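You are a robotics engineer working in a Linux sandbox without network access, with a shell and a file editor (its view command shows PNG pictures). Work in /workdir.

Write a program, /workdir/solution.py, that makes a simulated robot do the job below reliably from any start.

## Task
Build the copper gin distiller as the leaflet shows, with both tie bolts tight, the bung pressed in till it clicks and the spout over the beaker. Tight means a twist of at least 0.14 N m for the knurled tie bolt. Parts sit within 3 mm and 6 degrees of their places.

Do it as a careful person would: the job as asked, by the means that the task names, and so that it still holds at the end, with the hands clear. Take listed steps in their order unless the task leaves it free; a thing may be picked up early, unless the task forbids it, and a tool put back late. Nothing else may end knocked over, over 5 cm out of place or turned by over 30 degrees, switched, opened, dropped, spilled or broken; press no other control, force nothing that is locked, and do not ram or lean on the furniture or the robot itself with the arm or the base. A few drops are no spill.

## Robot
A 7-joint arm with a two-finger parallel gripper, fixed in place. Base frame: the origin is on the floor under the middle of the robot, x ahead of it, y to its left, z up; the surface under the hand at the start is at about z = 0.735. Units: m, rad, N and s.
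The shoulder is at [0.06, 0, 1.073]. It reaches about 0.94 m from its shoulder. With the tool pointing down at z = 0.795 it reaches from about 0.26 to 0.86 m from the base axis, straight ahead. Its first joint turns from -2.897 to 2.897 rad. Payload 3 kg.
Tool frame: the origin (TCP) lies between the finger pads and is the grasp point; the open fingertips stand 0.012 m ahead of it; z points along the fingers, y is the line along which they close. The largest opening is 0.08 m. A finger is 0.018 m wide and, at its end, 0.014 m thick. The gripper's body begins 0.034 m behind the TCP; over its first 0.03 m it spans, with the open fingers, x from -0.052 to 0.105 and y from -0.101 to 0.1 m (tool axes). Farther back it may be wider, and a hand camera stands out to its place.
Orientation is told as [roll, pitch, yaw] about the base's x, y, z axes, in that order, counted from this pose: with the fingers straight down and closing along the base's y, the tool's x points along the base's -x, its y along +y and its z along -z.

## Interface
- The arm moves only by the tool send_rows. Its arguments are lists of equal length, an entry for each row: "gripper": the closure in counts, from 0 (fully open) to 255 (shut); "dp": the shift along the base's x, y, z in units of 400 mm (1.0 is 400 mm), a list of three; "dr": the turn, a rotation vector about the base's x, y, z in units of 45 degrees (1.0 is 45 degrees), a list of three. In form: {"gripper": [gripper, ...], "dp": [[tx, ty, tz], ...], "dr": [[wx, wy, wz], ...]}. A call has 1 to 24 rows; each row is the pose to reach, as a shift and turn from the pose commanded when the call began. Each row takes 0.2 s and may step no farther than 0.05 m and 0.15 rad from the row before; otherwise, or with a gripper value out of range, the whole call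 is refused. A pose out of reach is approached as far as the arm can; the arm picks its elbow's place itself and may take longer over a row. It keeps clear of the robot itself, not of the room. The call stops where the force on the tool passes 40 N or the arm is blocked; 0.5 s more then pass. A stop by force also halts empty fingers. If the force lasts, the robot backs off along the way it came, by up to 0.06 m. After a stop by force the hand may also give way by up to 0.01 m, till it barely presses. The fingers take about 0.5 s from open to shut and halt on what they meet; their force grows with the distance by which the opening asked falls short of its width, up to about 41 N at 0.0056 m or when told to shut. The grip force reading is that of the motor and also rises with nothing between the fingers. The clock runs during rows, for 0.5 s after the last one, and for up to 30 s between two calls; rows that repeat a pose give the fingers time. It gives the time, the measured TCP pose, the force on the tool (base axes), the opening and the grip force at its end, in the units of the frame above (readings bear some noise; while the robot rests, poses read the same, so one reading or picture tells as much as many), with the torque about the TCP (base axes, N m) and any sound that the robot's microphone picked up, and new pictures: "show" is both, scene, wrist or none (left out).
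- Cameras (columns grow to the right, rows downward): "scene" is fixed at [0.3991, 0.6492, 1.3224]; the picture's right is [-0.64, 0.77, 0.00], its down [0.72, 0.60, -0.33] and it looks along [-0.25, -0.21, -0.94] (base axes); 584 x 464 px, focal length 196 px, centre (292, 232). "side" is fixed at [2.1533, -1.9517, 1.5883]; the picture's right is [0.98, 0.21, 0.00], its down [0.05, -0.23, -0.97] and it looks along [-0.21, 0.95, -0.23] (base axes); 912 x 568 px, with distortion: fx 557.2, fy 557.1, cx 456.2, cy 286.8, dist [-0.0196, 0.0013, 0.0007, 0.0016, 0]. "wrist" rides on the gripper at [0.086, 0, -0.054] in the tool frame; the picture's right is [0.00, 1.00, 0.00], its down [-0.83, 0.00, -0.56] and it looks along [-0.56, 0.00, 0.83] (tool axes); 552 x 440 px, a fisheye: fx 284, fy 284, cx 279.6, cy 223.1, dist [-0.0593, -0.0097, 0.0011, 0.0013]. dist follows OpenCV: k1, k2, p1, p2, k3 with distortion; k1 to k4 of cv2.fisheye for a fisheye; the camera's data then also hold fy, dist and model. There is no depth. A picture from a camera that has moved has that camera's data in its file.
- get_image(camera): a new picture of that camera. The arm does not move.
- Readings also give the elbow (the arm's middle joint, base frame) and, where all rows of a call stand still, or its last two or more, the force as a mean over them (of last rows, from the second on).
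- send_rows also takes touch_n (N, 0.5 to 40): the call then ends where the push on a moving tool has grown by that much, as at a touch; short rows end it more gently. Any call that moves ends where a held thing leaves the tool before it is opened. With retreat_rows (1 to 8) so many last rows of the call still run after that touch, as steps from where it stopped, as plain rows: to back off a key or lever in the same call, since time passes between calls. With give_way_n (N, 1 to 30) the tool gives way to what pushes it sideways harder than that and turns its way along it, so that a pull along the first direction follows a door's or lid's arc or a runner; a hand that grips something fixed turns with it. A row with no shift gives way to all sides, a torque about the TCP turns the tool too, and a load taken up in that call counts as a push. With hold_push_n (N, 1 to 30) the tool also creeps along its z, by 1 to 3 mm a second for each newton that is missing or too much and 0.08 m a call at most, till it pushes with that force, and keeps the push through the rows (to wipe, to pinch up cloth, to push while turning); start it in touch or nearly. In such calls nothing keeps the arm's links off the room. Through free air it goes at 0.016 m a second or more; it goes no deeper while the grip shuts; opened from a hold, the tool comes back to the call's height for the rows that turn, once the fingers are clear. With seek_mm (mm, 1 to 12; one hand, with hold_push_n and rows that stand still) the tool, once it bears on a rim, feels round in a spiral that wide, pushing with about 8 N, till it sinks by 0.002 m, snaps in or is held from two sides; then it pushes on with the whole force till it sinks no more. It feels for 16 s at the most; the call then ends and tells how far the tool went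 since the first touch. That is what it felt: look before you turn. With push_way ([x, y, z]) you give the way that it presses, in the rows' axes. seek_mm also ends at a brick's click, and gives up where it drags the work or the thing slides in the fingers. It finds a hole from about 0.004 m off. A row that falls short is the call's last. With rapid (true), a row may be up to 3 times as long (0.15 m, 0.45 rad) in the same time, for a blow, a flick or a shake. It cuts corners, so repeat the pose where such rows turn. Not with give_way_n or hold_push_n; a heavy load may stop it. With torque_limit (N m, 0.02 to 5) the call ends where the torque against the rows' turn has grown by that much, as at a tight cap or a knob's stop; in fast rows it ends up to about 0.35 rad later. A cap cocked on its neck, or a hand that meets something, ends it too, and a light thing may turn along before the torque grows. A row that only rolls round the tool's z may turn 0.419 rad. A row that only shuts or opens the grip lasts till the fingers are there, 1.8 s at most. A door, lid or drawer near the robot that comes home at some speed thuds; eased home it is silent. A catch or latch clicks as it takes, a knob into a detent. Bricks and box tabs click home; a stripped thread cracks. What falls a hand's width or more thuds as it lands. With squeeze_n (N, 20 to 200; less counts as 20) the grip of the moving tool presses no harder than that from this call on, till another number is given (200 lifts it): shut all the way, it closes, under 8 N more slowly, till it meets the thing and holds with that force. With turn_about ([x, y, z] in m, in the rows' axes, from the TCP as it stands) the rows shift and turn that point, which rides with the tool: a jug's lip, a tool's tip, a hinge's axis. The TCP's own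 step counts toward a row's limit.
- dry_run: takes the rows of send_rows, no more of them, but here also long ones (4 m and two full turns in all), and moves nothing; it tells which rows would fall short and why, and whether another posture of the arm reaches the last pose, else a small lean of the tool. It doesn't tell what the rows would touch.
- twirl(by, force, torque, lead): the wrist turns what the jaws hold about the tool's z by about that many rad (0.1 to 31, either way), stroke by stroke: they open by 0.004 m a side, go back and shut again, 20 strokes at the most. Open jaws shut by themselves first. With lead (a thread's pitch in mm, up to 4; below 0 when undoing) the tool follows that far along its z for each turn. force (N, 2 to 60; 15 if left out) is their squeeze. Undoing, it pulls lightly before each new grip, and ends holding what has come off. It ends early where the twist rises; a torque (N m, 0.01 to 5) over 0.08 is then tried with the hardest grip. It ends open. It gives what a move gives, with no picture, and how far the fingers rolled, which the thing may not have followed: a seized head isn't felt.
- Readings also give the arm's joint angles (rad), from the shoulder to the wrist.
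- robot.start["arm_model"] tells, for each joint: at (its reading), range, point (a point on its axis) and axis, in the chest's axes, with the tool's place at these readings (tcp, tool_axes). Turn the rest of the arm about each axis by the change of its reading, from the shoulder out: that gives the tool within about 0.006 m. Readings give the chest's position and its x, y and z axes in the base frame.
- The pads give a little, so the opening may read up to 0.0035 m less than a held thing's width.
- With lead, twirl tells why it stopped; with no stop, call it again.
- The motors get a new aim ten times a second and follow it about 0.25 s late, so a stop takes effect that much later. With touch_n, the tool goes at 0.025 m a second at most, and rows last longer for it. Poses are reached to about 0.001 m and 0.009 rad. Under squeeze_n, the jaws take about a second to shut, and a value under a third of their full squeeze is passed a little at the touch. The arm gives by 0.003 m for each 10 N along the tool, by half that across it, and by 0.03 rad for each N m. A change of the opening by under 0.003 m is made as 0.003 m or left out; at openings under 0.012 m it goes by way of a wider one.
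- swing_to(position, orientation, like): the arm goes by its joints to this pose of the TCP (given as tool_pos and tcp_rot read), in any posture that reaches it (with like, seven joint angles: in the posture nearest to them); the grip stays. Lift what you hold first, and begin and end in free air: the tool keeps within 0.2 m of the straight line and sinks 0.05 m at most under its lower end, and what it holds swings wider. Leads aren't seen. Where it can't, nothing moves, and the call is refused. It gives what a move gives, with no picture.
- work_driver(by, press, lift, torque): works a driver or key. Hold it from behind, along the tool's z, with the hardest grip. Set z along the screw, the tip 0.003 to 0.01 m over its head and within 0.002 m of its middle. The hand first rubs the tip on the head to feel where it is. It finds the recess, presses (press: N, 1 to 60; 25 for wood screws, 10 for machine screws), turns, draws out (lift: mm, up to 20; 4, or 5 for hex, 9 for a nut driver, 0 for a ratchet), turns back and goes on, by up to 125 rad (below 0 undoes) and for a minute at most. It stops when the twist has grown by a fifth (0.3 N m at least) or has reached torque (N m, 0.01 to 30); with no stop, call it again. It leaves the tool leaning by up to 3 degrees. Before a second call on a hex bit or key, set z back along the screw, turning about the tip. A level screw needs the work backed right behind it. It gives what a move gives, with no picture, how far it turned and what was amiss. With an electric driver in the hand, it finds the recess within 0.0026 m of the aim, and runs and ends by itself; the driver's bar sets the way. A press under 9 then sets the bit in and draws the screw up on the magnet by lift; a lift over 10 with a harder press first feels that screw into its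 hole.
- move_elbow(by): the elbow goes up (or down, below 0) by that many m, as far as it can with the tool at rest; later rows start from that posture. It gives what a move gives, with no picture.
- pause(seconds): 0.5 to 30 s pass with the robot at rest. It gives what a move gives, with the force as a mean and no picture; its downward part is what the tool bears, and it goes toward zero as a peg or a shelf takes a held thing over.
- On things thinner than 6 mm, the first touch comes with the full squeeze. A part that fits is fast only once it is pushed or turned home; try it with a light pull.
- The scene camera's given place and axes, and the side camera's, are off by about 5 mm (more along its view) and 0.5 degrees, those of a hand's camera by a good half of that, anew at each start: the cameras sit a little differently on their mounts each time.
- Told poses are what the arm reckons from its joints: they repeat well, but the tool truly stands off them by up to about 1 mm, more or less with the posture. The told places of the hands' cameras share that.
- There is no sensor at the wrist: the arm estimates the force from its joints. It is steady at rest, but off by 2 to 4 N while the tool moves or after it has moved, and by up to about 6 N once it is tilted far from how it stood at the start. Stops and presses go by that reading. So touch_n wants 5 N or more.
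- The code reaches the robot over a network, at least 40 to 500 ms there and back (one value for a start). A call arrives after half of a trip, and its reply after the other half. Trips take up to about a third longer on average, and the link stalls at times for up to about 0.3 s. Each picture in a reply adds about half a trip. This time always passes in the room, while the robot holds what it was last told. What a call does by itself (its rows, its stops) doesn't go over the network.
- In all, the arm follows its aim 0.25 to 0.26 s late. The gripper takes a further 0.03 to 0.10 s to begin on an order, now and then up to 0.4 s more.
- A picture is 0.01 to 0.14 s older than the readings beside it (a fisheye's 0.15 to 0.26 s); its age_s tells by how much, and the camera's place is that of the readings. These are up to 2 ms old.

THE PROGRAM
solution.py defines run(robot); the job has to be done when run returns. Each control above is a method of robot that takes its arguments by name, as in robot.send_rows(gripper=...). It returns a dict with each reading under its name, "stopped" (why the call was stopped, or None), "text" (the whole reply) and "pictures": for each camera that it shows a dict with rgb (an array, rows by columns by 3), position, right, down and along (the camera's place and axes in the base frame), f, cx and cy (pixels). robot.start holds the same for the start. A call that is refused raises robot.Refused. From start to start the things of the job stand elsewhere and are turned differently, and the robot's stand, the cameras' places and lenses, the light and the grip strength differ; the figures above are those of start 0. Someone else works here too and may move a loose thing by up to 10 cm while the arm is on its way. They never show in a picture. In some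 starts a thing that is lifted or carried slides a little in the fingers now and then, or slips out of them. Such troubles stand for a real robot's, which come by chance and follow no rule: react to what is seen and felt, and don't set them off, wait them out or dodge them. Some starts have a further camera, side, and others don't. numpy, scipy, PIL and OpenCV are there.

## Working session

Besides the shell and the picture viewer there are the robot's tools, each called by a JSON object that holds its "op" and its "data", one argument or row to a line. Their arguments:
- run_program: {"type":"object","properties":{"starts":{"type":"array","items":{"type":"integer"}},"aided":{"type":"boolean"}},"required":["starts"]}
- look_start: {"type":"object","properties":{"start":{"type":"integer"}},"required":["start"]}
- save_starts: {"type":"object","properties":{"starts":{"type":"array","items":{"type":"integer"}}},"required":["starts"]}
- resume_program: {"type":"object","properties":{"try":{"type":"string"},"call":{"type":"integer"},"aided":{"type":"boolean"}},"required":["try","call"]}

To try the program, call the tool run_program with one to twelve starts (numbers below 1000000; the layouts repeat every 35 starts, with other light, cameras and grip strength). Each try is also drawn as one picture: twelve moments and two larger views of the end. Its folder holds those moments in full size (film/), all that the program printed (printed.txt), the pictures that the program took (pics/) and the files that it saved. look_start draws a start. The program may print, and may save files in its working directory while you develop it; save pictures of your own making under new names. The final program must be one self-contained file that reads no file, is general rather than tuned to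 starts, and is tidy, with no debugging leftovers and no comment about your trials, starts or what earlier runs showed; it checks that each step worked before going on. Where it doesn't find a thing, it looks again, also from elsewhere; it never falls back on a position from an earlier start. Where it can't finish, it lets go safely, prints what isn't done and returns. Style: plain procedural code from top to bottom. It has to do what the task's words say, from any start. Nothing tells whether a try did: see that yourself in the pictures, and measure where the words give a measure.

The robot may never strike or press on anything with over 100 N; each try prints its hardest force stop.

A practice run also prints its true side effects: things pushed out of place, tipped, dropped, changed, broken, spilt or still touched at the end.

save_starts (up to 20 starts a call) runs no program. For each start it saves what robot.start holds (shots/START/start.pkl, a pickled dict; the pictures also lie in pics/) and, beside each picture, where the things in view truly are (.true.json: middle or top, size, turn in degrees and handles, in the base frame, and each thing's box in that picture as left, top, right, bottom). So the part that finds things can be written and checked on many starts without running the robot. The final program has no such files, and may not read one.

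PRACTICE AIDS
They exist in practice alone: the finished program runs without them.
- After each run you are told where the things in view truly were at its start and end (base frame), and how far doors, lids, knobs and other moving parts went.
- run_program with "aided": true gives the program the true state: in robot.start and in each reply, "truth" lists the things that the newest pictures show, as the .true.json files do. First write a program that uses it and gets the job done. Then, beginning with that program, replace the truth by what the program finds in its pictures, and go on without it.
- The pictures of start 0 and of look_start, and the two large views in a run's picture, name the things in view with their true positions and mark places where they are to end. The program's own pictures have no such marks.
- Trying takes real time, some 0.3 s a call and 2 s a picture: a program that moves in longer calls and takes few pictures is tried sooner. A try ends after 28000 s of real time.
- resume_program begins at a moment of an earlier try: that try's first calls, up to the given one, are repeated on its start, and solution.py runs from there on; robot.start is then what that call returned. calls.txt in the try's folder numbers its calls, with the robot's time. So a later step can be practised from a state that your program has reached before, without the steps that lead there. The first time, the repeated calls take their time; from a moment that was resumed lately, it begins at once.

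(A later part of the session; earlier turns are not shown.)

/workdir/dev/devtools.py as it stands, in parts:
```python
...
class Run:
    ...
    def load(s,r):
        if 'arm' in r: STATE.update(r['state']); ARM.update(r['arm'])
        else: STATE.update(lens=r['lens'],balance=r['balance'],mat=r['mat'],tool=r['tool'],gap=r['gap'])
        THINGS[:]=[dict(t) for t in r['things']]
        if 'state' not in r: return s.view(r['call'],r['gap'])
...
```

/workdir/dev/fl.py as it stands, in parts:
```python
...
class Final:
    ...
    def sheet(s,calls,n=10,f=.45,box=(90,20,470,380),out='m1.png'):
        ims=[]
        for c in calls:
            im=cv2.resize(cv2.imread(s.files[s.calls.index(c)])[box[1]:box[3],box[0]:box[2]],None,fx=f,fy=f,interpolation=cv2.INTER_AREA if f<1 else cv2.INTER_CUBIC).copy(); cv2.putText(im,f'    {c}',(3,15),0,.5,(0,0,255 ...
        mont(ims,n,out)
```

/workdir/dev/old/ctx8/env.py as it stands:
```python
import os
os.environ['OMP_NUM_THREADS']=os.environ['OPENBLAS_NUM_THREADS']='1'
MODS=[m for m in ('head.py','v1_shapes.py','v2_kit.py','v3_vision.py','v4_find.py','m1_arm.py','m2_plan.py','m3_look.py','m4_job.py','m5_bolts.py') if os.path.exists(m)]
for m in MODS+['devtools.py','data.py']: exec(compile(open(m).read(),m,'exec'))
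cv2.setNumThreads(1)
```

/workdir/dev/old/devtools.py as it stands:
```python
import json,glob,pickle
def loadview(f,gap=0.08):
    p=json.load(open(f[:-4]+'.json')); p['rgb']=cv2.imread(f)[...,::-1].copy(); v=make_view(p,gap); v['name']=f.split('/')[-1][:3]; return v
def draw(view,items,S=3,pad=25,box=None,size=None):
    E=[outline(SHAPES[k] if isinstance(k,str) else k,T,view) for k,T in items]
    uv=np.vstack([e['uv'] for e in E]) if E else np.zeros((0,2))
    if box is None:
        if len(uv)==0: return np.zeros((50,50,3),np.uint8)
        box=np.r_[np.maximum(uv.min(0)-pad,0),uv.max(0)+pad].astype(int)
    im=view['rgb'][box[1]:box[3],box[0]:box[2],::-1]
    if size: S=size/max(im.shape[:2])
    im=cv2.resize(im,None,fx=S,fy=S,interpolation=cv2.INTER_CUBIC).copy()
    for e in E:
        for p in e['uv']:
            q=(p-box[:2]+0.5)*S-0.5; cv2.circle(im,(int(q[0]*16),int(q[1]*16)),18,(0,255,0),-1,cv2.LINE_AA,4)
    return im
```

```bash
cd /workdir/dev; cat v2_kit.py; cat env.py; cat sim.py; cat dbg.py; cat build.py
```

```text
NUTS, WELL, PORT, POST, RING = [(0, -46), (0, 46)], (-39.8, -26.9), (-39.8, 26.9), (125, 0), (125, -52)
SPOUT = (bent([(0, -19, 41.5), (0, -47, 35.8), (0, -53, 27), (0, -53.5, 4)], 3.3, COPPER)
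         + [((0, 19, z), (0, 34, z), 2.8, BRASS) for z in (67, 125.5)])
KNOB = [(11.25, 152, BRASS), (11.2, 166, BRASS), (9.4, 168, BRASS), (0, 168)]
SHAPES = dict(
    base=make_shape(
        [turned(COPPER, (0, 12), (60.5, 12), (65.4, 20.5), (65, 66.3), (58.1, 76.8), (24, 77.5, DULL), (0, 77.5)),
         tube((0, 0), 29, 24.4, 77.5, 88), tube(WELL, 7, 4, 77.5, 102), tube(PORT, 11.5, 7.3, 77.5, 91.5),
         tube(RING, 25.2, 22.4, 12, 18), *[tube(nut, 8, 3.9, 77.5, 89.5) for nut in NUTS],
         turned(BRASS, (0, 12), (19.8, 12), (19.8, 13.6), (8.5, 20), (8.5, 80), (16.2, 86), (17, 110.5), (12.6, 110.2),
                (12.6, 89.2), (0, 89.2), at=POST)], frame(-75, 175, -80, 80, 12)),
    plate=make_shape([turned(COPPER, (0, 0), (22.5, 0), (22.5, 3.8), (28.8, 3.8), (29, 9), (23.6, 9.3), (21.3, 12.9), (6, 13),
                             (6.1, 22.2), (4.7, 23.7), (0, 23.7))]),
    cap=make_shape([turned(BRASS, (6.5, 0), (11, 0), (11, 11.6), (9.5, 14.1), (0, 15.5), (0, 11), (6.5, 11))]),
    glass=make_shape([turned(WHITE, (24.2, 0), (27.6, 0), (27.8, 2), (27.4, 2, ANY), (27.3, 26.2), (28.1, 26.4), (28, 28.2),
                             (23.7, 28.2, ANY))]),
    chamber=make_shape([turned(COPPER, (0, 0), (22.5, 0), (22.5, 4), (29, 4), (29, 40.1), (24.7, 40.1), (24.5, 8), (0, 8))]),
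    basket=make_shape([turned(DULL, (0, 0), (22, 0), (22.2, 26), (20.2, 26), (20, 20), (0, 20))]),
    head=make_shape([turned(COPPER, (0, 0), (22.5, 0), (22.5, 4), (29, 4), (29, 10), (23.5, 10), (22.5, 17), (18, 25),
                            (10.5, 31, BRASS), (10.5, 44, BRASS), (7.3, 44, BRASS), (7, 31), (0, 31)),
                     *[tube(nut, 10.5, 4.2, 4, 10, COPPER) for nut in NUTS]]),
    condenser=make_shape(
        [turned(COPPER, (0, 0, BRASS), (11.6, 0, BRASS), (11.6, 22), (19, 28), (19, 135, BRASS), (19, 140), (19, 151.2),
                (10.5, 159.5, BRASS), (10.5, 174, BRASS), (7.4, 174, BRASS), (7, 159.5), (0, 159.5))], SPOUT),
    spout=make_shape(rods=SPOUT),
    thermometer=make_shape([turned(ANY, (0, 0), (2.45, 0), (2.45, 25), (15, 26.2), (15, 36.2), (13.6, 37.2, PALE), (0, 37.2))]),
    beaker=make_shape([turned(DULL, (0, 0), (21, 0), (21, 55), (19.4, 55), (19.4, 3), (0, 3))]),
    bung=make_shape([turned(RED, (0, 0), (5, 0), (6.4, 3), (6.4, 11.7), (11.9, 11.7), (11.9, 23.7), (10.45, 25.7), (0, 25.7))]),
    bolt=make_shape([turned(ANY, (0, 0), (2.6, 0), (2.8, 152, BRASS), *KNOB)]),
    knob=make_shape([turned(BRASS, (0, 152), *KNOB)]),
    sheath=make_shape([tube((0, 0), 11, 4, 0, 50, ANY)]),
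    pipe=make_shape(rods=bent([(-62.5, 0, 0), (-62.5, 0, 34), (-60.2, 0, 42.7), (-53.8, 0, 49.2), (-45, 0, 51.5), (45, 0, 51.5),
                               (53.8, 0, 49.2), (60.2, 0, 42.7), (62.5, 0, 34), (62.5, 0, 0)], 5.9, COPPER)),
    holders=make_shape([tube((-60, -165), 15, 7, 0, 13.5, ANY), tube((320, -200), 10.5, 4, 0, 25, ANY),
                        tube((435, -40), 20, 12.5, 0, 21, ANY), *[tube((x, -125), 14, 7, 0, 14, ANY) for x in (242.5, 367.5)],
                        *[tube((x, 50), 11, 4, 0, 50, ANY) for x in (400, 460)],
                        *[turned(ANY, (0, 0), (16, 0), (16, 7), (0, 7), at=(-145, y)) for y in (35, -55, -145)]]),
    leaflet=make_shape(rods=bent([(-205, 0, 0), (205, 0, 0), (205, 148, 256), (-205, 148, 256), (-205, 0, 0)], 0, ANY),
                       sheets=[((-205, 0, 0), (410, 0, 0), (0, 148, 256), WHITE)]),
    bin=crate(228, 300, 100, DULL),
    box=crate(157, 149, 76, ANY),
    counter=crate(200, 240, 208, ANY))
TABLE, TABLE_FRONT, MAT, MAT_HEIGHT = 0.735, -0.285, (-0.388, 0.488, -0.245, 0.082), 0.009
BOARD, BOARD_HEIGHT, BOILER_RADIUS, BOILER_HEIGHT = (-0.075, 0.175, -0.08, 0.08), 0.012, 0.058, 0.0775
COUNTER = (0.692, 0.232, -MAT_HEIGHT)
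PADS, PAD_RADIUS, PAD_HEIGHT = [(-0.145, 0.035), (-0.145, -0.055), (-0.145, -0.145)], 0.016, 0.007
HOLDERS = dict(bolt=[(0.4, 0.05, 0.025), (0.46, 0.05, 0.025)], pipe=[(0.305, -0.125, 0.007)])
ROUND = ('plate', 'cap', 'glass', 'chamber', 'basket', 'thermometer', 'beaker', 'bung', 'bolt', 'sheath')

# How a part can lie once it has fallen over: its tilt and its turn about its own axis (degrees).
LIES = dict(plate=[(150, 0), (90, 0)], cap=[(90, 0), (180, 0)], glass=[(90, 0)], chamber=[(90, 0), (180, 0)],
            basket=[(90, 0), (180, 0)], beaker=[(90, 0), (180, 0)], bung=[(60, 0), (90, 0), (180, 0)],
            thermometer=[(66, 0), (90, 0), (180, 0)], bolt=[(88, 0), (180, 0)], pipe=[(90, 0)],
            head=[(119, 73), (119, 110), (144, 0), (180, 0)],
            condenser=[(90, 76), (90, 284), (104, 28), (104, 332), (90, 120), (90, 240)])
import os,sys
os.environ['OMP_NUM_THREADS']=os.environ['OPENBLAS_NUM_THREADS']='1'
MODS=[m for m in ('head.py','v1_shapes.py','v2_kit.py','v3_vision.py','v4_find.py','m1_arm.py','m2_plan.py','m3_look.py','m4_job.py','m5_bolts.py') if os.path.exists(m)]
for m in MODS+['devtools.py','data.py']: exec(compile(open(m).read(),m,'exec'))
cv2.setNumThreads(1)
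"""sim.py RUN START [slip rate] [seed]: smoke test of ../solution.py (a dbg build) in a crude world without physics, from RUN's survey"""
import os,sys,json,pickle
os.environ['OMP_NUM_THREADS']=os.environ['OPENBLAS_NUM_THREADS']='1'
os.makedirs(f'/tmp/sim{sys.argv[2]}',exist_ok=True); os.chdir(f'/tmp/sim{sys.argv[2]}')
exec(compile(open('/workdir/solution.py').read().replace('solids=solids)','solids=solids, bodies=bodies)'),'/workdir/solution.py','exec')); cv2.setNumThreads(1)
r=[r for r in pickle.load(open(f'/workdir/runs/{sys.argv[1]}/rec.pkl','rb'))['rec'] if r['tag']=='state'][0]
THINGS[:]=[{**t,'views':[]} for t in r['things']]; STATE.update(r['state'],balance=np.ones(3)); ARM.update(r['arm'])
W=[dict(kind=t['kind'],T=t['T'].copy()) for t in THINGS]; CAM=json.load(open('/workdir/start0/pics/000_wrist.json'))
RGB=np.array([(200,95,40),(205,160,40),(170,25,25),(235,235,235),(200,200,200),(90,90,95),(170,170,165)]); SLIP=float((sys.argv+[0])[3]); G=np.random.default_rng(int((sys.argv+[0,0])[4]))
LENS=STATE['lens'].copy()
class Sim:
    class Refused(Exception): pass
    T,q,gap,held=STATE['tool'],STATE['q'],0.08,None
    def rep(s,stopped=None,**k): return dict(t=0,ft_force=[0]*3,torque=[0]*3,tool_pos=s.T[:3,3],tcp_rot=Rotation.from_matrix(s.T[:3,:3]@DOWNWARD).as_euler('xyz'),finger_gap=s.gap,stopped=stopped,text='',**{'joint angles':s.q},**k)
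    def fall(s,w,sure=False):
        k,T=w['kind'],w['T']; B=inverse(STATE['mat'])@T; s.held=None
        for H in in_holders(k):
            if np.linalg.norm((H-T)[:2,3])<0.004 and B[2,3]<0.045 and T[2,2]>0.95: w['T']=H; return
        if not sure and s.seat is not None and np.linalg.norm((s.seat-T)[:3,3])<0.02: w['T']=shifted(T,(s.seat-T)[:3,3]); return
        R=headings(k,*([(0,0)]+LIES[k])[G.integers(1+len(LIES[k])) if (T[2,2]<0.95 or sure) and k!='bolt' else int(k=='bolt')]); R=R[G.integers(len(R))]
        for n in range(200):
            p=middle(k,T)+G.normal(size=3)*0.002*n; p[2]=ground(p[None])[0]; w['T']=resting(k,p[None],R)[0]
            if abs(p[2]-STATE['mat'][2,3])<1e-4 and cKDTree(cloud([o for o in W if o is not w])).query(cloud([w]))[0].min()>0.004: break
    seat=None
    def send_rows(s,gripper,dp,dr,**k):
        P=pose(s.T[:3,3]+0.4*np.array(dp),turn(np.array(dr)*np.pi/4)@s.T[:3,:3]); A=np.vstack([s.T[None],P]); ask=0.08*(1-gripper[0]/255)
        assert len(P)<=24 and np.linalg.norm(np.diff(A[:,:3,3],axis=0),axis=1).max()<0.05 and np.linalg.norm(Rotation.from_matrix(A[1:,:3,:3]@A[:-1,:3,:3].transpose(0,2,1)).as_rotvec(),axis=1).max()<0.15
        if s.held and ask>s.gap: s.fall(s.held)
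        if not s.held and ask<0.001<s.gap:
            for w in W:
                c=carry(inverse(s.T),cloud([w])); c=c[(np.abs(c)<[0.009,s.gap/2,0.012]).all(1)]
                if len(c) and w['kind'] in KIT: s.held=w; s.gap=np.ptp(c[:,1]); s.hold=pose([0,-(c[:,1].max()+c[:,1].min())/2,0])@inverse(s.T)@w['T']; s.left=G.integers(3,25) if G.random()<SLIP else 1e9; break
        if not s.held: s.gap=ask
        for T in P:
            s.q=postures(T[None],s.q)[0][0]; s.T=T
            if s.held:
                s.held['T']=T@s.hold; s.left-=1
                if s.left<0: s.fall(s.held,True); s.gap=0; return s.rep('the held thing left the tool')
                if 'touch_n' in k and s.seat is not None and np.linalg.norm((s.held['T']-s.seat)[:2,3])<0.01 and (s.held['T']-s.seat)[2,3]<0: return s.rep('touch')
        if k.get('touch_n',0)>=20:
            [w.update(T=shifted(w['T'],-0.007*UP)) for w in W if w['kind']=='bung']; return s.rep('touch',heard='snap')
        return s.rep()
    def swing_to(s,position,orientation,like): s.q=np.array(like); s.T=pose(position,Rotation.from_euler('xyz',orientation).as_matrix()@DOWNWARD); return s.rep()
    def twirl(s,by,torque,**k):
        w=min([w for w in W if w['kind']=='bolt'],key=lambda w:np.linalg.norm((w['T']-s.T)[:2,3])); head=[w for w in W if w['kind']=='head'][0]
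        n=np.clip(((w['T']-head['T'])[2,3]+0.142)*6283,0,by); w['T']=shifted(w['T'],-n/6283*UP); return s.rep('torque asked' if n<by else None,**{'fingers rolled':n})
    def get_image(s,camera):
        told=s.T@MOUNT; C=inverse(told@LENS); im=np.full((440,552,3),130,np.uint8); polys=[]; a=np.linspace(0,2*np.pi,25)
        for w in W:
            sh,L=SHAPES[w['kind']],C@w['T']; c=middle(w['kind'],L)
            if w['kind']!='holders' and (np.linalg.norm(c)>0.7 or c[2]<0): continue
            for x,y,pr in sh['bodies']:
                for i,(p,n) in enumerate(zip(pr,pr[1:]+pr[:1])):
                    u,v=[carry(L,np.c_[x+r*np.cos(a),y+r*np.sin(a),z+0*a]/1000) for r,z,_ in (p,n)]; Q=np.stack([u[:-1],u[1:],v[1:],v[:-1]],1)
                    N=np.cross(Q[:,2]-Q[:,0],Q[:,3]-Q[:,1]); col=(RGB[p[2]]*(0.55+0.45*(i*0.41%1))).tolist(); ok=((N*Q[:,0]).sum(1)<0)&(Q[...,2].min(1)>0.01)
                    polys+=[(np.linalg.norm(q,axis=1).mean(),uv,col) for q,uv in zip(Q[ok],to_pixels(CAM,Q[ok]))]
            for l in sh['lines'][sh['lines'][:,6]>0]:
                p,d=carry(L,l[:3]),L[:3,:3]@l[3:6]*0.002; e=unit(np.cross(d,p))*l[6]
                if p[2]>0.02: polys.append((np.linalg.norm(p),to_pixels(CAM,np.array([p-d-e,p+d-e,p+d+e,p-d+e])),RGB[0].tolist()))
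        for _,uv,col in sorted(polys,key=lambda e:-e[0]): cv2.fillConvexPoly(im,np.round(uv*16).astype(np.int32),col,cv2.LINE_8,4)
        return s.rep(pictures=dict(wrist={**CAM,'rgb':im,'position':told[:3,3],'right':told[:3,0],'down':told[:3,1],'along':told[:3,2]}))
robot=Sim(); robot.start=robot.rep(); globals().get('_S',[0])[0]=int(sys.argv[2])
def learn_arm(s): pass
if os.environ.get('SURVEY'): THINGS.clear(); find_scenery=lambda k,v,a:([(1,w['T']) for w in W if w['kind']==k]+[(0,None)])[0]
else:
    def survey(robot): return THINGS[0]
_cs=choose_spin
def choose_spin(thing,step):
    robot.seat=None if step['on'][0]['kind']=='sheath' else shifted(seat_of(step),step['proud']*(step['kind']!='basket')*UP); return _cs(thing,step)
if len(sys.argv)>5: exec(sys.argv[5])
import resource,time; (_run(_Robot(robot)) if '_run' in globals() else run(robot)); print('ended',round(time.process_time()),'s',resource.getrusage(0).ru_maxrss//1024,'MB')


import pickle as _pk, time as _tm, traceback as _tb, sys as _sys
_LOG=open('log.txt','w'); _REC=[]; _N=[0,0.0]; _TR={}
def _say(*a): print(f'[{_N[0]} {_N[1]:.0f}s]',*a,file=_LOG,flush=True)
def _mm(v): return np.round(np.asarray(v)*1000,1).tolist()
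def _slim(): return [{k:v for k,v in t.items() if k!='views'} for t in THINGS]
def _inbase(T):
    E=inverse(built()[0]['T'])@T
    return f"{_mm(E[:3,3])} tilt {np.degrees(np.arccos(min(1,E[2,2]))):.1f}"
def report(*a):
    _say('REPORT',*[_inbase(x['T']) if isinstance(x,dict) else round(x,4) if isinstance(x,float) else x for x in a])
class _Robot:
    def __init__(s,r): s.r=r; s.start=r.start; s.Refused=r.Refused
    def __getattr__(s,name):
        def call(**k):
            try: r=getattr(s.r,name)(**k)
            except s.r.Refused as e: _say(name,'REFUSED',e); raise
            _N[0]+=1; _N[1]=r.get('t',_N[1])
            if 'truth' in r: _TR[_N[0]]=r['truth']
            opts={a:b for a,b in k.items() if a not in('by','gripper','dp','dr','position','orientation','like','camera')}
            if name!='get_image' and (opts or r.get('stopped') or 'reach' in r['text'] or r.get('sound')):
                extra={a:b for a,b in r.items() if a not in ('t','tool_pos','tcp_rot','ft_force','torque','finger_gap','finger_force','joint angles','elbow','text','pictures','truth','chest position','chest axes','mean force','stopped','stops so far',"joints allow a turn about the tool's z of") and b is not None and not a.startswith('stopped in')}
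                _say('  ',name,opts,'F',np.round(r['ft_force'],1).tolist(),'M',np.round(r['torque'],2).tolist(),'gap',r['finger_gap'],extra or '',_inbase(pose(r['tool_pos'])) if 'limit' in (r['stopped'] or '') and THINGS else '',(r['stopped'] or '').split(';')[0][:110])
            return r
        return call
def _wrap(name,after):
    f=globals()[name]
    def g(*a,**k):
        t0=_tm.process_time(); pre=_slim(); r=f(*a,**k); after(a,r,pre,_tm.process_time()-t0); return r
    globals()[name]=g
def _rec(tag,view): _REC.append(dict(tag=tag,call=view.get('call'),gap=view['gap'],things=_slim(),lens=STATE['lens'],balance=STATE['balance'],mat=STATE['mat'],tool=STATE['tool']))
def _old(pre,thing): return pre[[t is thing for t in THINGS].index(True)]
_wrap('snap',lambda a,r,pre,dt:r.update(call=_N[0]))
_wrap('confirm',lambda a,r,pre,dt:(_say('confirm',a[0]['kind'],r,round(a[0]['score'],2),'d',_mm(middle(a[0]['kind'],a[0]['T'])-middle(a[0]['kind'],_old(pre,a[0])['T'])),_inbase(a[0]['T'])),_rec('confirm '+a[0]['kind'],a[1])))
def _gh(a,r,pre,dt):
    o=_old(pre,a[0])['hold']; n=a[0]['hold']; k=a[0]['kind']; _REC.append(dict(tag='hold',call=_N[0],kind=k,old=o,new=n,tool=STATE['tool'],doubt=a[2],state={}))
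    _say('hold',k,round(a[0]['score'],2),'d',_mm(middle(k,n)-middle(k,o)),'rot',np.degrees(Rotation.from_matrix(n[:3,:3]@o[:3,:3].T).as_rotvec()).round(1).tolist())
_wrap('gauge_hold',_gh)
_wrap('gauge_still',lambda a,r,pre,dt:(_say('still d',_mm(THINGS[0]['T'][:3,3]-pre[0]['T'][:3,3]),*[t['kind']+' '+_inbase(t['T']) for t in a[1] if t['kind']!='base']),_rec('still',a[0])))
_wrap('take_stock',lambda a,r,pre,dt:_say('stock',f'{dt:.0f}s',*[f"{t['kind']} {t['score']:.2f} {_inbase(t['T'])};" for t in THINGS[len(pre):]],'MISSING',missing()))
_wrap('choose_grip',lambda a,r,pre,dt:_say('grip' if r[0]<5 else 'GRIP',a[0]['kind'],f'{r[0]:.1f} lean {np.degrees(np.arctan2(r[1][2,0],-r[1][2,2])):.0f} w{r[2]*1000:.0f} {dt:.1f}s'))
_wrap('choose_pinch',lambda a,r,pre,dt:_say('PINCH',a[0]['kind'],f'{r[0]:.1f} w{r[2]*1000:.0f} {dt:.1f}s',r[1] is not None and _mm(r[1][:3,3]),r[1] is not None and round(np.degrees(np.arccos(-(a[0]['T']@r[1])[2,2]*.9999)))))
_wrap('pick_out',lambda a,r,pre,dt:_say('pick_out',r,f'{dt:.0f}s'))
_wrap('matches',lambda a,r,pre,dt:_REC.append(dict(tag='matches',kind=a[0],calls=[(v['call'],v['gap']) for v in a[1]],guesses=a[3],count=a[4],spots=(a[2].min(0),a[2].max(0)) if len(a[2]) else None,found=r[:6],call=_N[0],things=pre,state=dict(STATE),arm=ARM)))
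_wrap('seated',lambda a,r,pre,dt:(r or _say('NOT SEATED'),_rec('seated '+a[1]['kind'],a[3][0])))
_wrap('take',lambda a,r,pre,dt:r or _say('TAKE FAILED'))
_wrap('travel',lambda a,r,pre,dt:(not r or dt>3) and _say('travel',r,f'{dt:.1f}s'))
def _ck(a,r,pre,dt):
    _REC.append(dict(tag='state',call=_N[0],things=_slim(),state=dict(STATE),arm=ARM)); _say('DONE' if r is not False else 'FAILED',a[1])
_wrap('do_step',_ck)
_wrap('fasten',lambda a,r,pre,dt:_ck((0,'fasten'),r,pre,dt))
_wrap('survey',lambda a,r,pre,dt:_ck((0,'survey'),r,pre,dt))
_IDS={116035: 0, 194423: 1, 114244: 2, 84848: 3, 205433: 4, 119263: 5, 86612: 6, 73710: 7, 81700: 8, 91107: 9, 81756: 10, 114267: 11, 108141: 12, 125499: 13, 91147: 14, 116008: 15, 92872: 16, 152941: 17, 89415: 18, 92938: 19, 114210: 20, 122770: 21, 121014: 22, 91103: 23, 119270: 24, 127234: 25, 108135: 26, 86622: 27, 89348: 28, 122742: 29, 122734: 30, 81672: 31, 108071: 32, 116038: 33, 125434: 34}
_S=[-1]
_run=run
def run(robot):
    w=robot.start.get('pictures',{}).get('scene'); _S[0]=_IDS.get(int(round(float(np.dot(w['position'],[1e4,3e4,7e4])))),-1) if w else -1; _say('start',_S[0])
    try: _run(_Robot(robot))
    except Exception: _say(*[l for l in _tb.format_exc().splitlines() if '^^' not in l and '~~' not in l and '_tm.' not in l and 'in g' not in l][-7:]); print(_tb.format_exc()[-60:])
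    _say('END cpu',_tm.process_time())
    _pk.dump(dict(rec=_REC,truth=_TR),open('rec.pkl','wb'))
import sys,re
MODS=['head.py','v1_shapes.py','v2_kit.py','v3_vision.py','v4_find.py','m1_arm.py','m2_plan.py','m3_look.py','m4_job.py','m5_bolts.py']
text=''
for m in MODS+sys.argv[1:]: text+=('\n\n' if text else '')+open(m).read().strip('\n')+'\n'
if len(sys.argv)==1:
    text=re.sub(r'^ *report\(.*\n','',text,flags=re.M)
    for a,b in (('not THINGS and ',''),('list(enumerate(STEPS))[len(built()) - 1:]','enumerate(STEPS)'),(', bodies=bodies)',')')):
        assert text.count(a)==1,a
        text=text.replace(a,b)
    assert 'report' not in text
open('../solution.py','w').write(text); compile(text,'s','exec'); print(len(text.splitlines()),'lines')
```

```bash
cd /workdir/dev; for d in ../runs/02[5-7]_start*; do echo == $d; awk '/DONE condenser/{f=1} f' $d/log.txt | grep -a -E "hold pipe|short|placed|still d|send_rows.*touch_n': 6" | cut -c1-200; done 2>/dev/null | head -150
```

```text
== ../runs/025_start22
== ../runs/026_start22
== ../runs/027_start24
[920 2340s] hold pipe 0.64 d [-1.8, -0.0, 1.0] rot [1.0, -3.6, 0.2]
[920 2340s] still d [0.0, -0.2, 0.3] head [0.2, 0.3, 219.6] tilt 0.0 condenser [124.5, 0.4, 89.2] tilt 0.0
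[922 2344s] hold pipe 0.57 d [0.1, 0.1, -0.0] rot [-0.1, 0.1, 0.1]
[922 2344s] still d [0.0, -0.3, 0.2] head [0.1, 0.5, 219.6] tilt 0.0 condenser [124.2, 0.6, 89.1] tilt 0.0
[924 2351s]    send_rows {'touch_n': 6} F [-0.5, -0.1, 1.3] M [0.28, 0.06, -0.11] gap 0.011   stopped in row 11: the force on the tool changed by as much as was asked
[924 2351s] REPORT pipe short 0.0032 True
[927 2354s] REPORT pipe placed 0.6182 [62.1, 0.3, 250.6] tilt 0.0 free 0.6131 [62.0, 0.2, 250.4] tilt 0.1 0.0003 0.0005
== ../runs/027_start25
[971 2568s] hold pipe 0.62 d [0.1, 0.1, 0.0] rot [-0.1, 0.2, 0.2]
[971 2568s] still d [-0.1, -1.0, 0.0] head [0.5, -0.2, 219.5] tilt 0.0 condenser [124.3, 0.0, 89.2] tilt 0.0
[973 2573s] hold pipe 0.59 d [0.2, 0.2, -0.1] rot [-0.5, 0.4, 0.1]
[973 2573s] still d [0.1, -0.2, 0.3] head [0.2, -0.1, 219.5] tilt 0.0 condenser [124.2, 0.1, 89.2] tilt 0.0
[975 2581s]    send_rows {'touch_n': 6} F [3.5, -1.1, 1.6] M [0.34, 0.38, -0.06] gap 0.0107   stopped in row 14: the force on the tool changed by as much as was asked
[975 2581s] REPORT pipe short -0.0011 True
[978 2584s] REPORT pipe placed 0.6358 [61.6, 0.5, 250.4] tilt 0.0 free 0.6925 [62.9, -0.9, 247.4] tilt 3.4 0.0014 0.007
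== ../runs/027_start26
[946 2418s] hold pipe 0.62 d [0.0, 0.1, -0.0] rot [-0.1, 0.1, 0.3]
[946 2418s] still d [-0.3, -0.1, 0.2] head [-0.5, -0.0, 219.3] tilt 0.0 condenser [124.6, 0.6, 89.2] tilt 0.0
[948 2423s] hold pipe 0.68 d [0.1, -0.0, -0.0] rot [0.0, 0.3, 0.1]
[948 2423s] still d [0.0, -0.0, 0.1] head [-0.7, -0.1, 219.3] tilt 0.0 condenser [124.4, 0.7, 89.1] tilt 0.0
[950 2431s]    send_rows {'touch_n': 6} F [-2.4, 0.1, 1.1] M [0.29, -0.18, 0.03] gap 0.0107   stopped in row 14: the force on the tool changed by as much as was asked
[950 2431s] REPORT pipe short -0.0025 True
[953 2434s] REPORT pipe placed 0.6258 [61.6, 0.3, 250.3] tilt 0.0 free 0.7081 [61.4, 0.8, 248.2] tilt 2.0 0.0003 0.0048
== ../runs/027_start27
[829 2365s] hold pipe 0.57 d [0.2, 0.0, -0.3] rot [0.1, 0.4, 0.3]
[829 2365s] still d [-0.3, 0.1, 0.2] head [0.6, -0.3, 219.5] tilt 0.0 condenser [124.7, 0.9, 89.2] tilt 0.0
[831 2371s] hold pipe 0.57 d [0.1, 0.0, -0.0] rot [-0.1, 0.2, -0.1]
[831 2371s] still d [-0.0, -0.1, 0.1] head [0.5, -0.1, 219.5] tilt 0.0 condenser [124.7, 0.9, 89.2] tilt 0.0
[833 2380s]    send_rows {'touch_n': 6} F [0.4, 0.0, 0.5] M [0.01, 0.16, -0.11] gap 0.0108   stopped in row 15: the force on the tool changed by as much as was asked
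[833 2380s] REPORT pipe short -0.002 True
[836 2383s] REPORT pipe placed 0.6223 [62.3, 0.5, 250.5] tilt 0.0 free 0.6823 [62.0, 0.8, 248.4] tilt 2.0 0.0004 0.0049
== ../runs/027_start28
== ../runs/027_start29
[934 2435s] hold pipe 0.61 d [-0.0, -0.1, 0.0] rot [0.2, -0.1, 0.5]
[934 2435s] still d [-0.1, 0.1, 0.1] head [-0.0, 0.3, 219.7] tilt 0.0 condenser [124.3, -0.4, 89.2] tilt 0.0
[936 2440s] hold pipe 0.62 d [-0.1, -0.2, 0.0] rot [0.3, -0.1, 0.4]
[936 2440s] still d [0.1, 0.1, -0.1] head [0.0, 0.4, 219.7] tilt 0.0 condenser [124.4, -0.7, 89.2] tilt 0.0
[938 2448s]    send_rows {'touch_n': 6} F [-0.4, -1.1, 1.4] M [-0.02, -0.12, 0.31] gap 0.0107   stopped in row 15: the force on the tool changed by as much as was asked
[938 2448s] REPORT pipe short -0.002 True
[941 2451s] REPORT pipe placed 0.5726 [62.5, 0.2, 250.7] tilt 0.0 free 0.6535 [63.6, -1.4, 247.7] tilt 3.4 0.0009 0.0069
```

```bash
cd /workdir/dev; for d in ../runs/027_start2[4-9]; do grep -a "short" $d/log.txt | awk '{printf "%s:%s%s ", $4,$6,($7=="True"?"":"!")}'; echo; done
```

```text
beaker:-0.0002 thermometer:0.0008 bung:0.0071 plate:-0.0001 cap:-0.0001 glass:0.0005 plate:-0.0001 cap:0.0003 glass:0.0 plate:0.001 cap:0.0002 glass:-0.0 chamber:-0.0002 basket:0.0119! head:0.0002 bolt:0.1399! bolt:0.0085 bolt:0.139! bolt:0.0092 condenser:-0.0002 condenser:0.0002 pipe:0.0032 
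beaker:0.0 thermometer:0.0002 bung:0.0056 plate:0.0007 cap:0.0002 glass:0.0013 plate:0.0011 cap:0.0002 glass:0.0007 plate:0.0004 cap:0.0003 glass:0.0005 chamber:-0.0001 basket:0.013! head:0.0002 bolt:0.1401! bolt:0.0086 bolt:0.1404! bolt:0.008 condenser:0.0009 condenser:0.0005 pipe:-0.0011 
beaker:-0.0001 thermometer:0.0009 bung:0.0053 plate:0.0004 cap:-0.0005 glass:-0.0002 plate:0.0007 cap:-0.0001 glass:-0.0006 plate:0.0005 cap:-0.0003 glass:-0.0002 chamber:-0.0004 basket:0.0127! head:-0.0001 bolt:0.1403! bolt:0.0076 bolt:0.1397! bolt:0.0089 condenser:0.0002 pipe:-0.0025 
beaker:-0.0015 thermometer:-0.0001 bung:0.0092 plate:0.0008 cap:0.0004 glass:0.0008 plate:0.0009 cap:0.0003 glass:-0.0006 plate:0.0001 cap:0.0003 glass:0.0002 chamber:0.0002 basket:0.0122! head:0.0011 bolt:0.1396! bolt:0.0087 bolt:0.1403! bolt:0.0091 condenser:-0.0 pipe:-0.002 
beaker:0.0 thermometer:0.0004 bung:0.005 plate:0.0003 cap:0.0003 glass:0.0008 plate:-0.0001 cap:0.0006 glass:-0.0004 plate:-0.0009 cap:-0.0006 glass:-0.0004 chamber:-0.0004 basket:0.0122! head:0.0004 
beaker:-0.0015 thermometer:0.0007 bung:0.0074 plate:0.0004 cap:0.0003 glass:-0.0 plate:0.0004 cap:0.0002 glass:0.0003 plate:0.0 cap:-0.0004 glass:0.0008 chamber:-0.0001 basket:0.0126! head:0.0 bolt:0.1394! bolt:0.0085 bolt:0.1397! bolt:0.009 condenser:-0.0004 pipe:-0.002 
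```

```bash
cd /workdir/dev; for d in ../runs/027_start2[4-9]; do grep -a -B1 "short" $d/log.txt | grep -a -v '^--' | paste - - | sed -E 's/.*(stopped in row [0-9]+|gap [0-9.]+ +\t).*REPORT ([a-z]+) short ([-0-9.e]+) (True|False)/\2 \1/' | sed 's/stopped in row //' | tr '\n' ';'; echo; done; ls ../runs | sed 's/_start.*//' | uniq | tr '\n' ' '
```

```text
beaker 8;thermometer 10;bung 7;plate 7;cap 12;glass 8;plate 8;cap 12;glass 6;plate 7;cap 11;glass 7;chamber 8;basket gap 0.0412   	;head 7;bolt gap 0.0217   	;bolt 5;bolt gap 0.0219   	;bolt 7;condenser 19;condenser 19;pipe 11;
beaker 8;thermometer 10;bung 9;plate 8;cap 14;glass 7;plate 7;cap 11;glass 7;plate 7;cap 10;glass 8;chamber 9;basket gap 0.0415   	;head 8;bolt gap 0.0213   	;bolt 6;bolt gap 0.0213   	;bolt 8;condenser 19;condenser 18;pipe 14;
beaker 8;thermometer 9;bung 9;plate 7;cap 12;glass 8;plate 8;cap 12;glass 7;plate 7;cap 13;glass 8;chamber 8;basket gap 0.0414   	;head 8;bolt gap 0.0214   	;bolt 6;bolt gap 0.0212   	;bolt 6;condenser 19;pipe 14;
beaker 8;thermometer 9;bung 5;plate 6;cap 10;glass 7;plate 7;cap 12;glass 8;plate 8;cap 12;glass 7;chamber 7;basket gap 0.0427   	;head 7;bolt gap 0.0218   	;bolt 6;bolt gap 0.0216   	;bolt 6;condenser 19;pipe 15;
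beaker 6;thermometer 10;bung 9;plate 7;cap 11;glass 7;plate 8;cap 12;glass 8;plate 8;cap 12;glass 8;chamber 8;basket gap 0.0432   	;head 7;
beaker 8;thermometer 10;bung 7;plate 8;cap 10;glass 8;plate 7;cap 13;glass 6;plate 8;cap 13;glass 7;chamber 7;basket gap 0.0418   	;head 8;bolt gap 0.0218   	;bolt 6;bolt gap 0.0215   	;bolt 6;condenser 20;pipe 15;
002 004 005 006 007 008 009 010 011 012 013 014 015 016 017 018 019 020 021 022 023 024 025 026 027 028 029 030 031 
```

```bash
cd /workdir/dev; cat fin.py; cat tr.py
```

```text
"""fin.py RUN [call]: last true offsets (mm) of the column's parts from the estimated base, up to that call"""
import sys,pickle,numpy as np
for run in sys.argv[1].split(','):
    d=pickle.load(open(f'../runs/{run}/rec.pkl','rb')); N=int(sys.argv[2]) if len(sys.argv)>2 else 1e9
    r=[r for r in d['rec'] if 'things' in r and r['call']<=N][-1]; M=r['things'][0]['T']; I=np.linalg.inv(M); M0=r.get('state',r)['mat']
    seen={}
    for n,tr in sorted(d['truth'].items()):
        for t in tr:
            if n<=N and 'centre' in t:
                p=(I[:3,:3]@np.array(t['centre'])+I[:3,3])*1000
                if np.hypot(*p[:2])<12 and p[2]<250 and n>min(N,max(d['truth']))-60: seen[t['name'].split()[-1][:4]+str(int(round(p[2]/11)))]=p
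    print(run,'base-mat',np.round((np.linalg.inv(M0)@M)[:3,3]*1000,1),' '.join(f"{k[:4]}({p[0]:.1f},{p[1]:.1f})" for k,p in sorted(seen.items(),key=lambda e:e[1][2])))
    print('   est',' '.join(f"{t['kind'][:4]}({(I@t['T'])[0,3]*1000:.1f},{(I@t['T'])[1,3]*1000:.1f})" for t in r['things'] if t.get('placed') and t['kind'] in('plate','glass','chamber','head')))
"""tr.py RUN name [from to]: new true poses of things in the mat frame (centre mm, yaw, tilt)"""
import sys,pickle,numpy as np
d=pickle.load(open(f'../runs/{sys.argv[1]}/rec.pkl','rb')); M=[r for r in d['rec'] if 'mat' in r.get('state',r)][0]; M=M.get('state',M)['mat']; I=np.linalg.inv(M)
a,b=(int(sys.argv[3]),int(sys.argv[4])) if len(sys.argv)>3 else (0,1e9); seen=[]
for n,tr in sorted(d['truth'].items()):
    for t in tr:
        if any(w in t['name'] for w in sys.argv[2].split(',')) and a<=n<=b and 'centre' in t:
            s=np.r_[(I[:3,:3]@np.array(t['centre'])+I[:3,3])*1000,t.get('yaw',0)-np.degrees(np.arctan2(M[1,0],M[0,0])),t.get('tilt',0)]
            if all(np.abs(s-o).max()>1.5 for o in seen): print(n,t['name'],s.round(0).astype(int).tolist()); seen.append(s)
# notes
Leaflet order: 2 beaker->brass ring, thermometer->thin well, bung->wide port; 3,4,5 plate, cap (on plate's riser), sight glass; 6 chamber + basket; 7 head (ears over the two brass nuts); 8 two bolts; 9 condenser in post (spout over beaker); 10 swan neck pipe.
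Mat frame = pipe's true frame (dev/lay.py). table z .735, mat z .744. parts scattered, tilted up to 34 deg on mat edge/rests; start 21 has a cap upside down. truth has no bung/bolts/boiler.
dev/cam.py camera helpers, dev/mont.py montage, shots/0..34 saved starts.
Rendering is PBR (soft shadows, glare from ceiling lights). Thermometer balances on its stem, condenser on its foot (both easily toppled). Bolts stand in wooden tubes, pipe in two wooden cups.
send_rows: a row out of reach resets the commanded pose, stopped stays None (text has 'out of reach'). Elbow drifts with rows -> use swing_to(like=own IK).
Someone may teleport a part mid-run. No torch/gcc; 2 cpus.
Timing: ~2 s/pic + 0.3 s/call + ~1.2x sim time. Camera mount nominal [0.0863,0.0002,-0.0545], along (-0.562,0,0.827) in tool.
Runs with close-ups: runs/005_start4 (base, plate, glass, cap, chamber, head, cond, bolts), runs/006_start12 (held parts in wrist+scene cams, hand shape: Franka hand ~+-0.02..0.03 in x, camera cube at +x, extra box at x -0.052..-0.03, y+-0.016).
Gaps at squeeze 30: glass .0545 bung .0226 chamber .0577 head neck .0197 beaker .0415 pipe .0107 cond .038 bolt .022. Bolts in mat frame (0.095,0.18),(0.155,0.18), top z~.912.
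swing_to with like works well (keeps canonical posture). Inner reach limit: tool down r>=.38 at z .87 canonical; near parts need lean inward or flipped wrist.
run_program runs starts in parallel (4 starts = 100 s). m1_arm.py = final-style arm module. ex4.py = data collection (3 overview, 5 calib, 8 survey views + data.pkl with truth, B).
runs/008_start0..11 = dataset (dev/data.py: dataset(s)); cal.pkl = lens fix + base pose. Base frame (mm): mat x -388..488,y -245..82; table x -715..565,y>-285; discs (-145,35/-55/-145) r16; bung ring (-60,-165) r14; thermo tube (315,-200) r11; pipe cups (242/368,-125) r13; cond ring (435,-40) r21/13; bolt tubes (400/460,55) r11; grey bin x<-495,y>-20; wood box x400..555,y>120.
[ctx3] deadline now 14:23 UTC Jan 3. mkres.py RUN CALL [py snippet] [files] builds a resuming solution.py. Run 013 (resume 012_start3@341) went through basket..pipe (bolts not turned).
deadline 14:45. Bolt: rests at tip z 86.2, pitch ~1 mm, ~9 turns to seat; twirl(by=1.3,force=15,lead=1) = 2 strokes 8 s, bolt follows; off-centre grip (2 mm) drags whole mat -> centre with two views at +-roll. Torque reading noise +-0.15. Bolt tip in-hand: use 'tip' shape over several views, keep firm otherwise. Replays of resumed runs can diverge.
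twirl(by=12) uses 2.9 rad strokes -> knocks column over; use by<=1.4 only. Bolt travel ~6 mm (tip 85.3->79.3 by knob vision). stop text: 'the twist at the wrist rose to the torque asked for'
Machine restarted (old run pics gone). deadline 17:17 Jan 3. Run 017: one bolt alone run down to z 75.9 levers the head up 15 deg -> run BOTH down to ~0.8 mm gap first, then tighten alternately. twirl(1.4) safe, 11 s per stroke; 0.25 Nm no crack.
```

```bash
cd /workdir/dev; cat devtools.py | head -60; cat > tmp.py <<'E'
exec(open('fl.py').read())
import pickle
F=Final('031_start93'); print(F.calls)
F2=Final('031_start87'); print([c for c in F2.calls if c>780])
th,st=pickle.load(open('s93.pkl','rb')); print([(t['kind'],list(t.keys())) for t in th], list(st.keys()))
th,st=pickle.load(open('s87.pkl','rb')); print([(t['kind'],list(t.keys())) for t in th], list(st.keys()))
F.sheet([c for c in F.calls if c>60][:30],n=10,f=.42)
E
python tmp.py
```

```text
import json,glob,pickle,time
from mont import mont
np.set_printoptions(suppress=True,linewidth=170)
def loadview(f,gap=0.08):
    p=json.load(open(f[:-4]+'.json')); p['rgb']=cv2.imread(f)[...,::-1].copy(); v=make_view(p,gap); v['name']=f.split('/')[-1][:3]; v['raw']=p['rgb']; return v
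def draw(view,items,S=3,pad=25,box=None,size=None):
    E=[]
    for k,T in items:
        X=carry(T,outline(SHAPES[k],carry(inverse(T),camera(view)[:3,3]))[:,:3]); E.append(project(view,X[in_sight(view,X)]))
    uv=np.vstack(E) if E else np.zeros((0,2))
    if box is None:
        if len(uv)==0: return np.zeros((50,50,3),np.uint8)
        box=np.r_[np.maximum(uv.min(0)-pad,0),uv.max(0)+pad].astype(int)
    box=np.array(box)
    im=view['raw'][box[1]:box[3],box[0]:box[2],::-1]
    if size: S=size/max(im.shape[:2])
    im=cv2.resize(im,None,fx=S,fy=S,interpolation=cv2.INTER_CUBIC).copy()
    for p in uv:
        q=(p-box[:2]+0.5)*S-0.5; cv2.circle(im,(int(q[0]*16),int(q[1]*16)),14 if S>1.5 else 6,(0,255,0),-1,cv2.LINE_AA,4)
    return im
class Run:
    def __init__(s,name):
        s.dir=f'../runs/{name}'; d=pickle.load(open(s.dir+'/rec.pkl','rb')); s.rec=d['rec']; s.truth=d['truth']
        s.files=sorted(glob.glob(s.dir+'/pics/*_wrist.png'),key=lambda f:int(f.split('/')[-1].split('_')[0]))[1:]
        s.calls=[int(l.split()[0]) for l in open(s.dir+'/calls.txt') if 'get_image' in l]
        s.calls=s.calls[len(s.calls)-len(s.files):]
    def view(s,call,gap=0.08): 
        v=loadview(s.files[s.calls.index(call)],gap); v['call']=call; return v
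    def load(s,r):
        if 'arm' in r: STATE.update(r['state']); ARM.update(r['arm'])
        else: STATE.update(lens=r['lens'],balance=r['balance'],mat=r['mat'],tool=r['tool'],gap=r['gap'])
        THINGS[:]=[dict(t) for t in r['things']]
        if 'state' not in r: return s.view(r['call'],r['gap'])
    def at(s,call): return s.load([r for r in s.rec if r['call']==call and 'state' not in r][-1])
[3, 5, 7, 12, 15, 20, 24, 29, 32, 35, 38, 41, 44, 47, 51, 55, 58, 61, 66, 70, 75, 79, 84, 90, 94, 97, 104, 106, 111, 118, 121, 128, 130, 136, 140, 143, 151, 153, 158, 162, 166, 171, 175, 180, 185, 190, 193, 196, 199, 202, 206, 209, 212, 215, 219, 224, 228, 231, 234, 237, 240, 243, 246, 249, 252, 257, 262, 266, 270, 275, 279, 282, 285, 288, 291, 295, 298, 301, 306, 309, 312, 315, 319, 322, 325, 328]
[784, 786, 789, 793, 798, 801, 808, 810, 814, 825, 833, 837, 842, 846, 850, 855, 859, 862, 870, 874, 879, 883, 887, 892, 899, 902, 909, 911, 915, 919, 923, 928, 931, 935, 940, 943, 947, 952, 956, 959, 964, 970, 973, 982, 988, 993, 998, 1002, 1006, 1011, 1019, 1022, 1032, 1041, 1045, 1050, 1053, 1058, 1064, 1071, 1074, 1082, 1090, 1094, 1099, 1102, 1106, 1111, 1117, 1120, 1133, 1137, 1142, 1145, 1149, 1155, 1162, 1165, 1174, 1183, 1188, 1193, 1196, 1200, 1205, 1211, 1214, 1222, 1230, 1234, 1239, 1243, 1248, 1253, 1258, 1261, 1270, 1278, 1282, 1287, 1291, 1295, 1300, 1305, 1308, 1315, 1317, 1322]
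[('base', ['kind', 'T']), ('holders', ['kind', 'T']), ('counter', ['kind', 'T']), ('box', ['kind', 'T'])] ['lens', 'balance', 'failed', 'guessed', 'mat']
[('base', ['kind', 'T']), ('holders', ['kind', 'T']), ('counter', ['kind', 'T']), ('box', ['kind', 'T'])] ['lens', 'balance', 'failed', 'guessed', 'mat']
```

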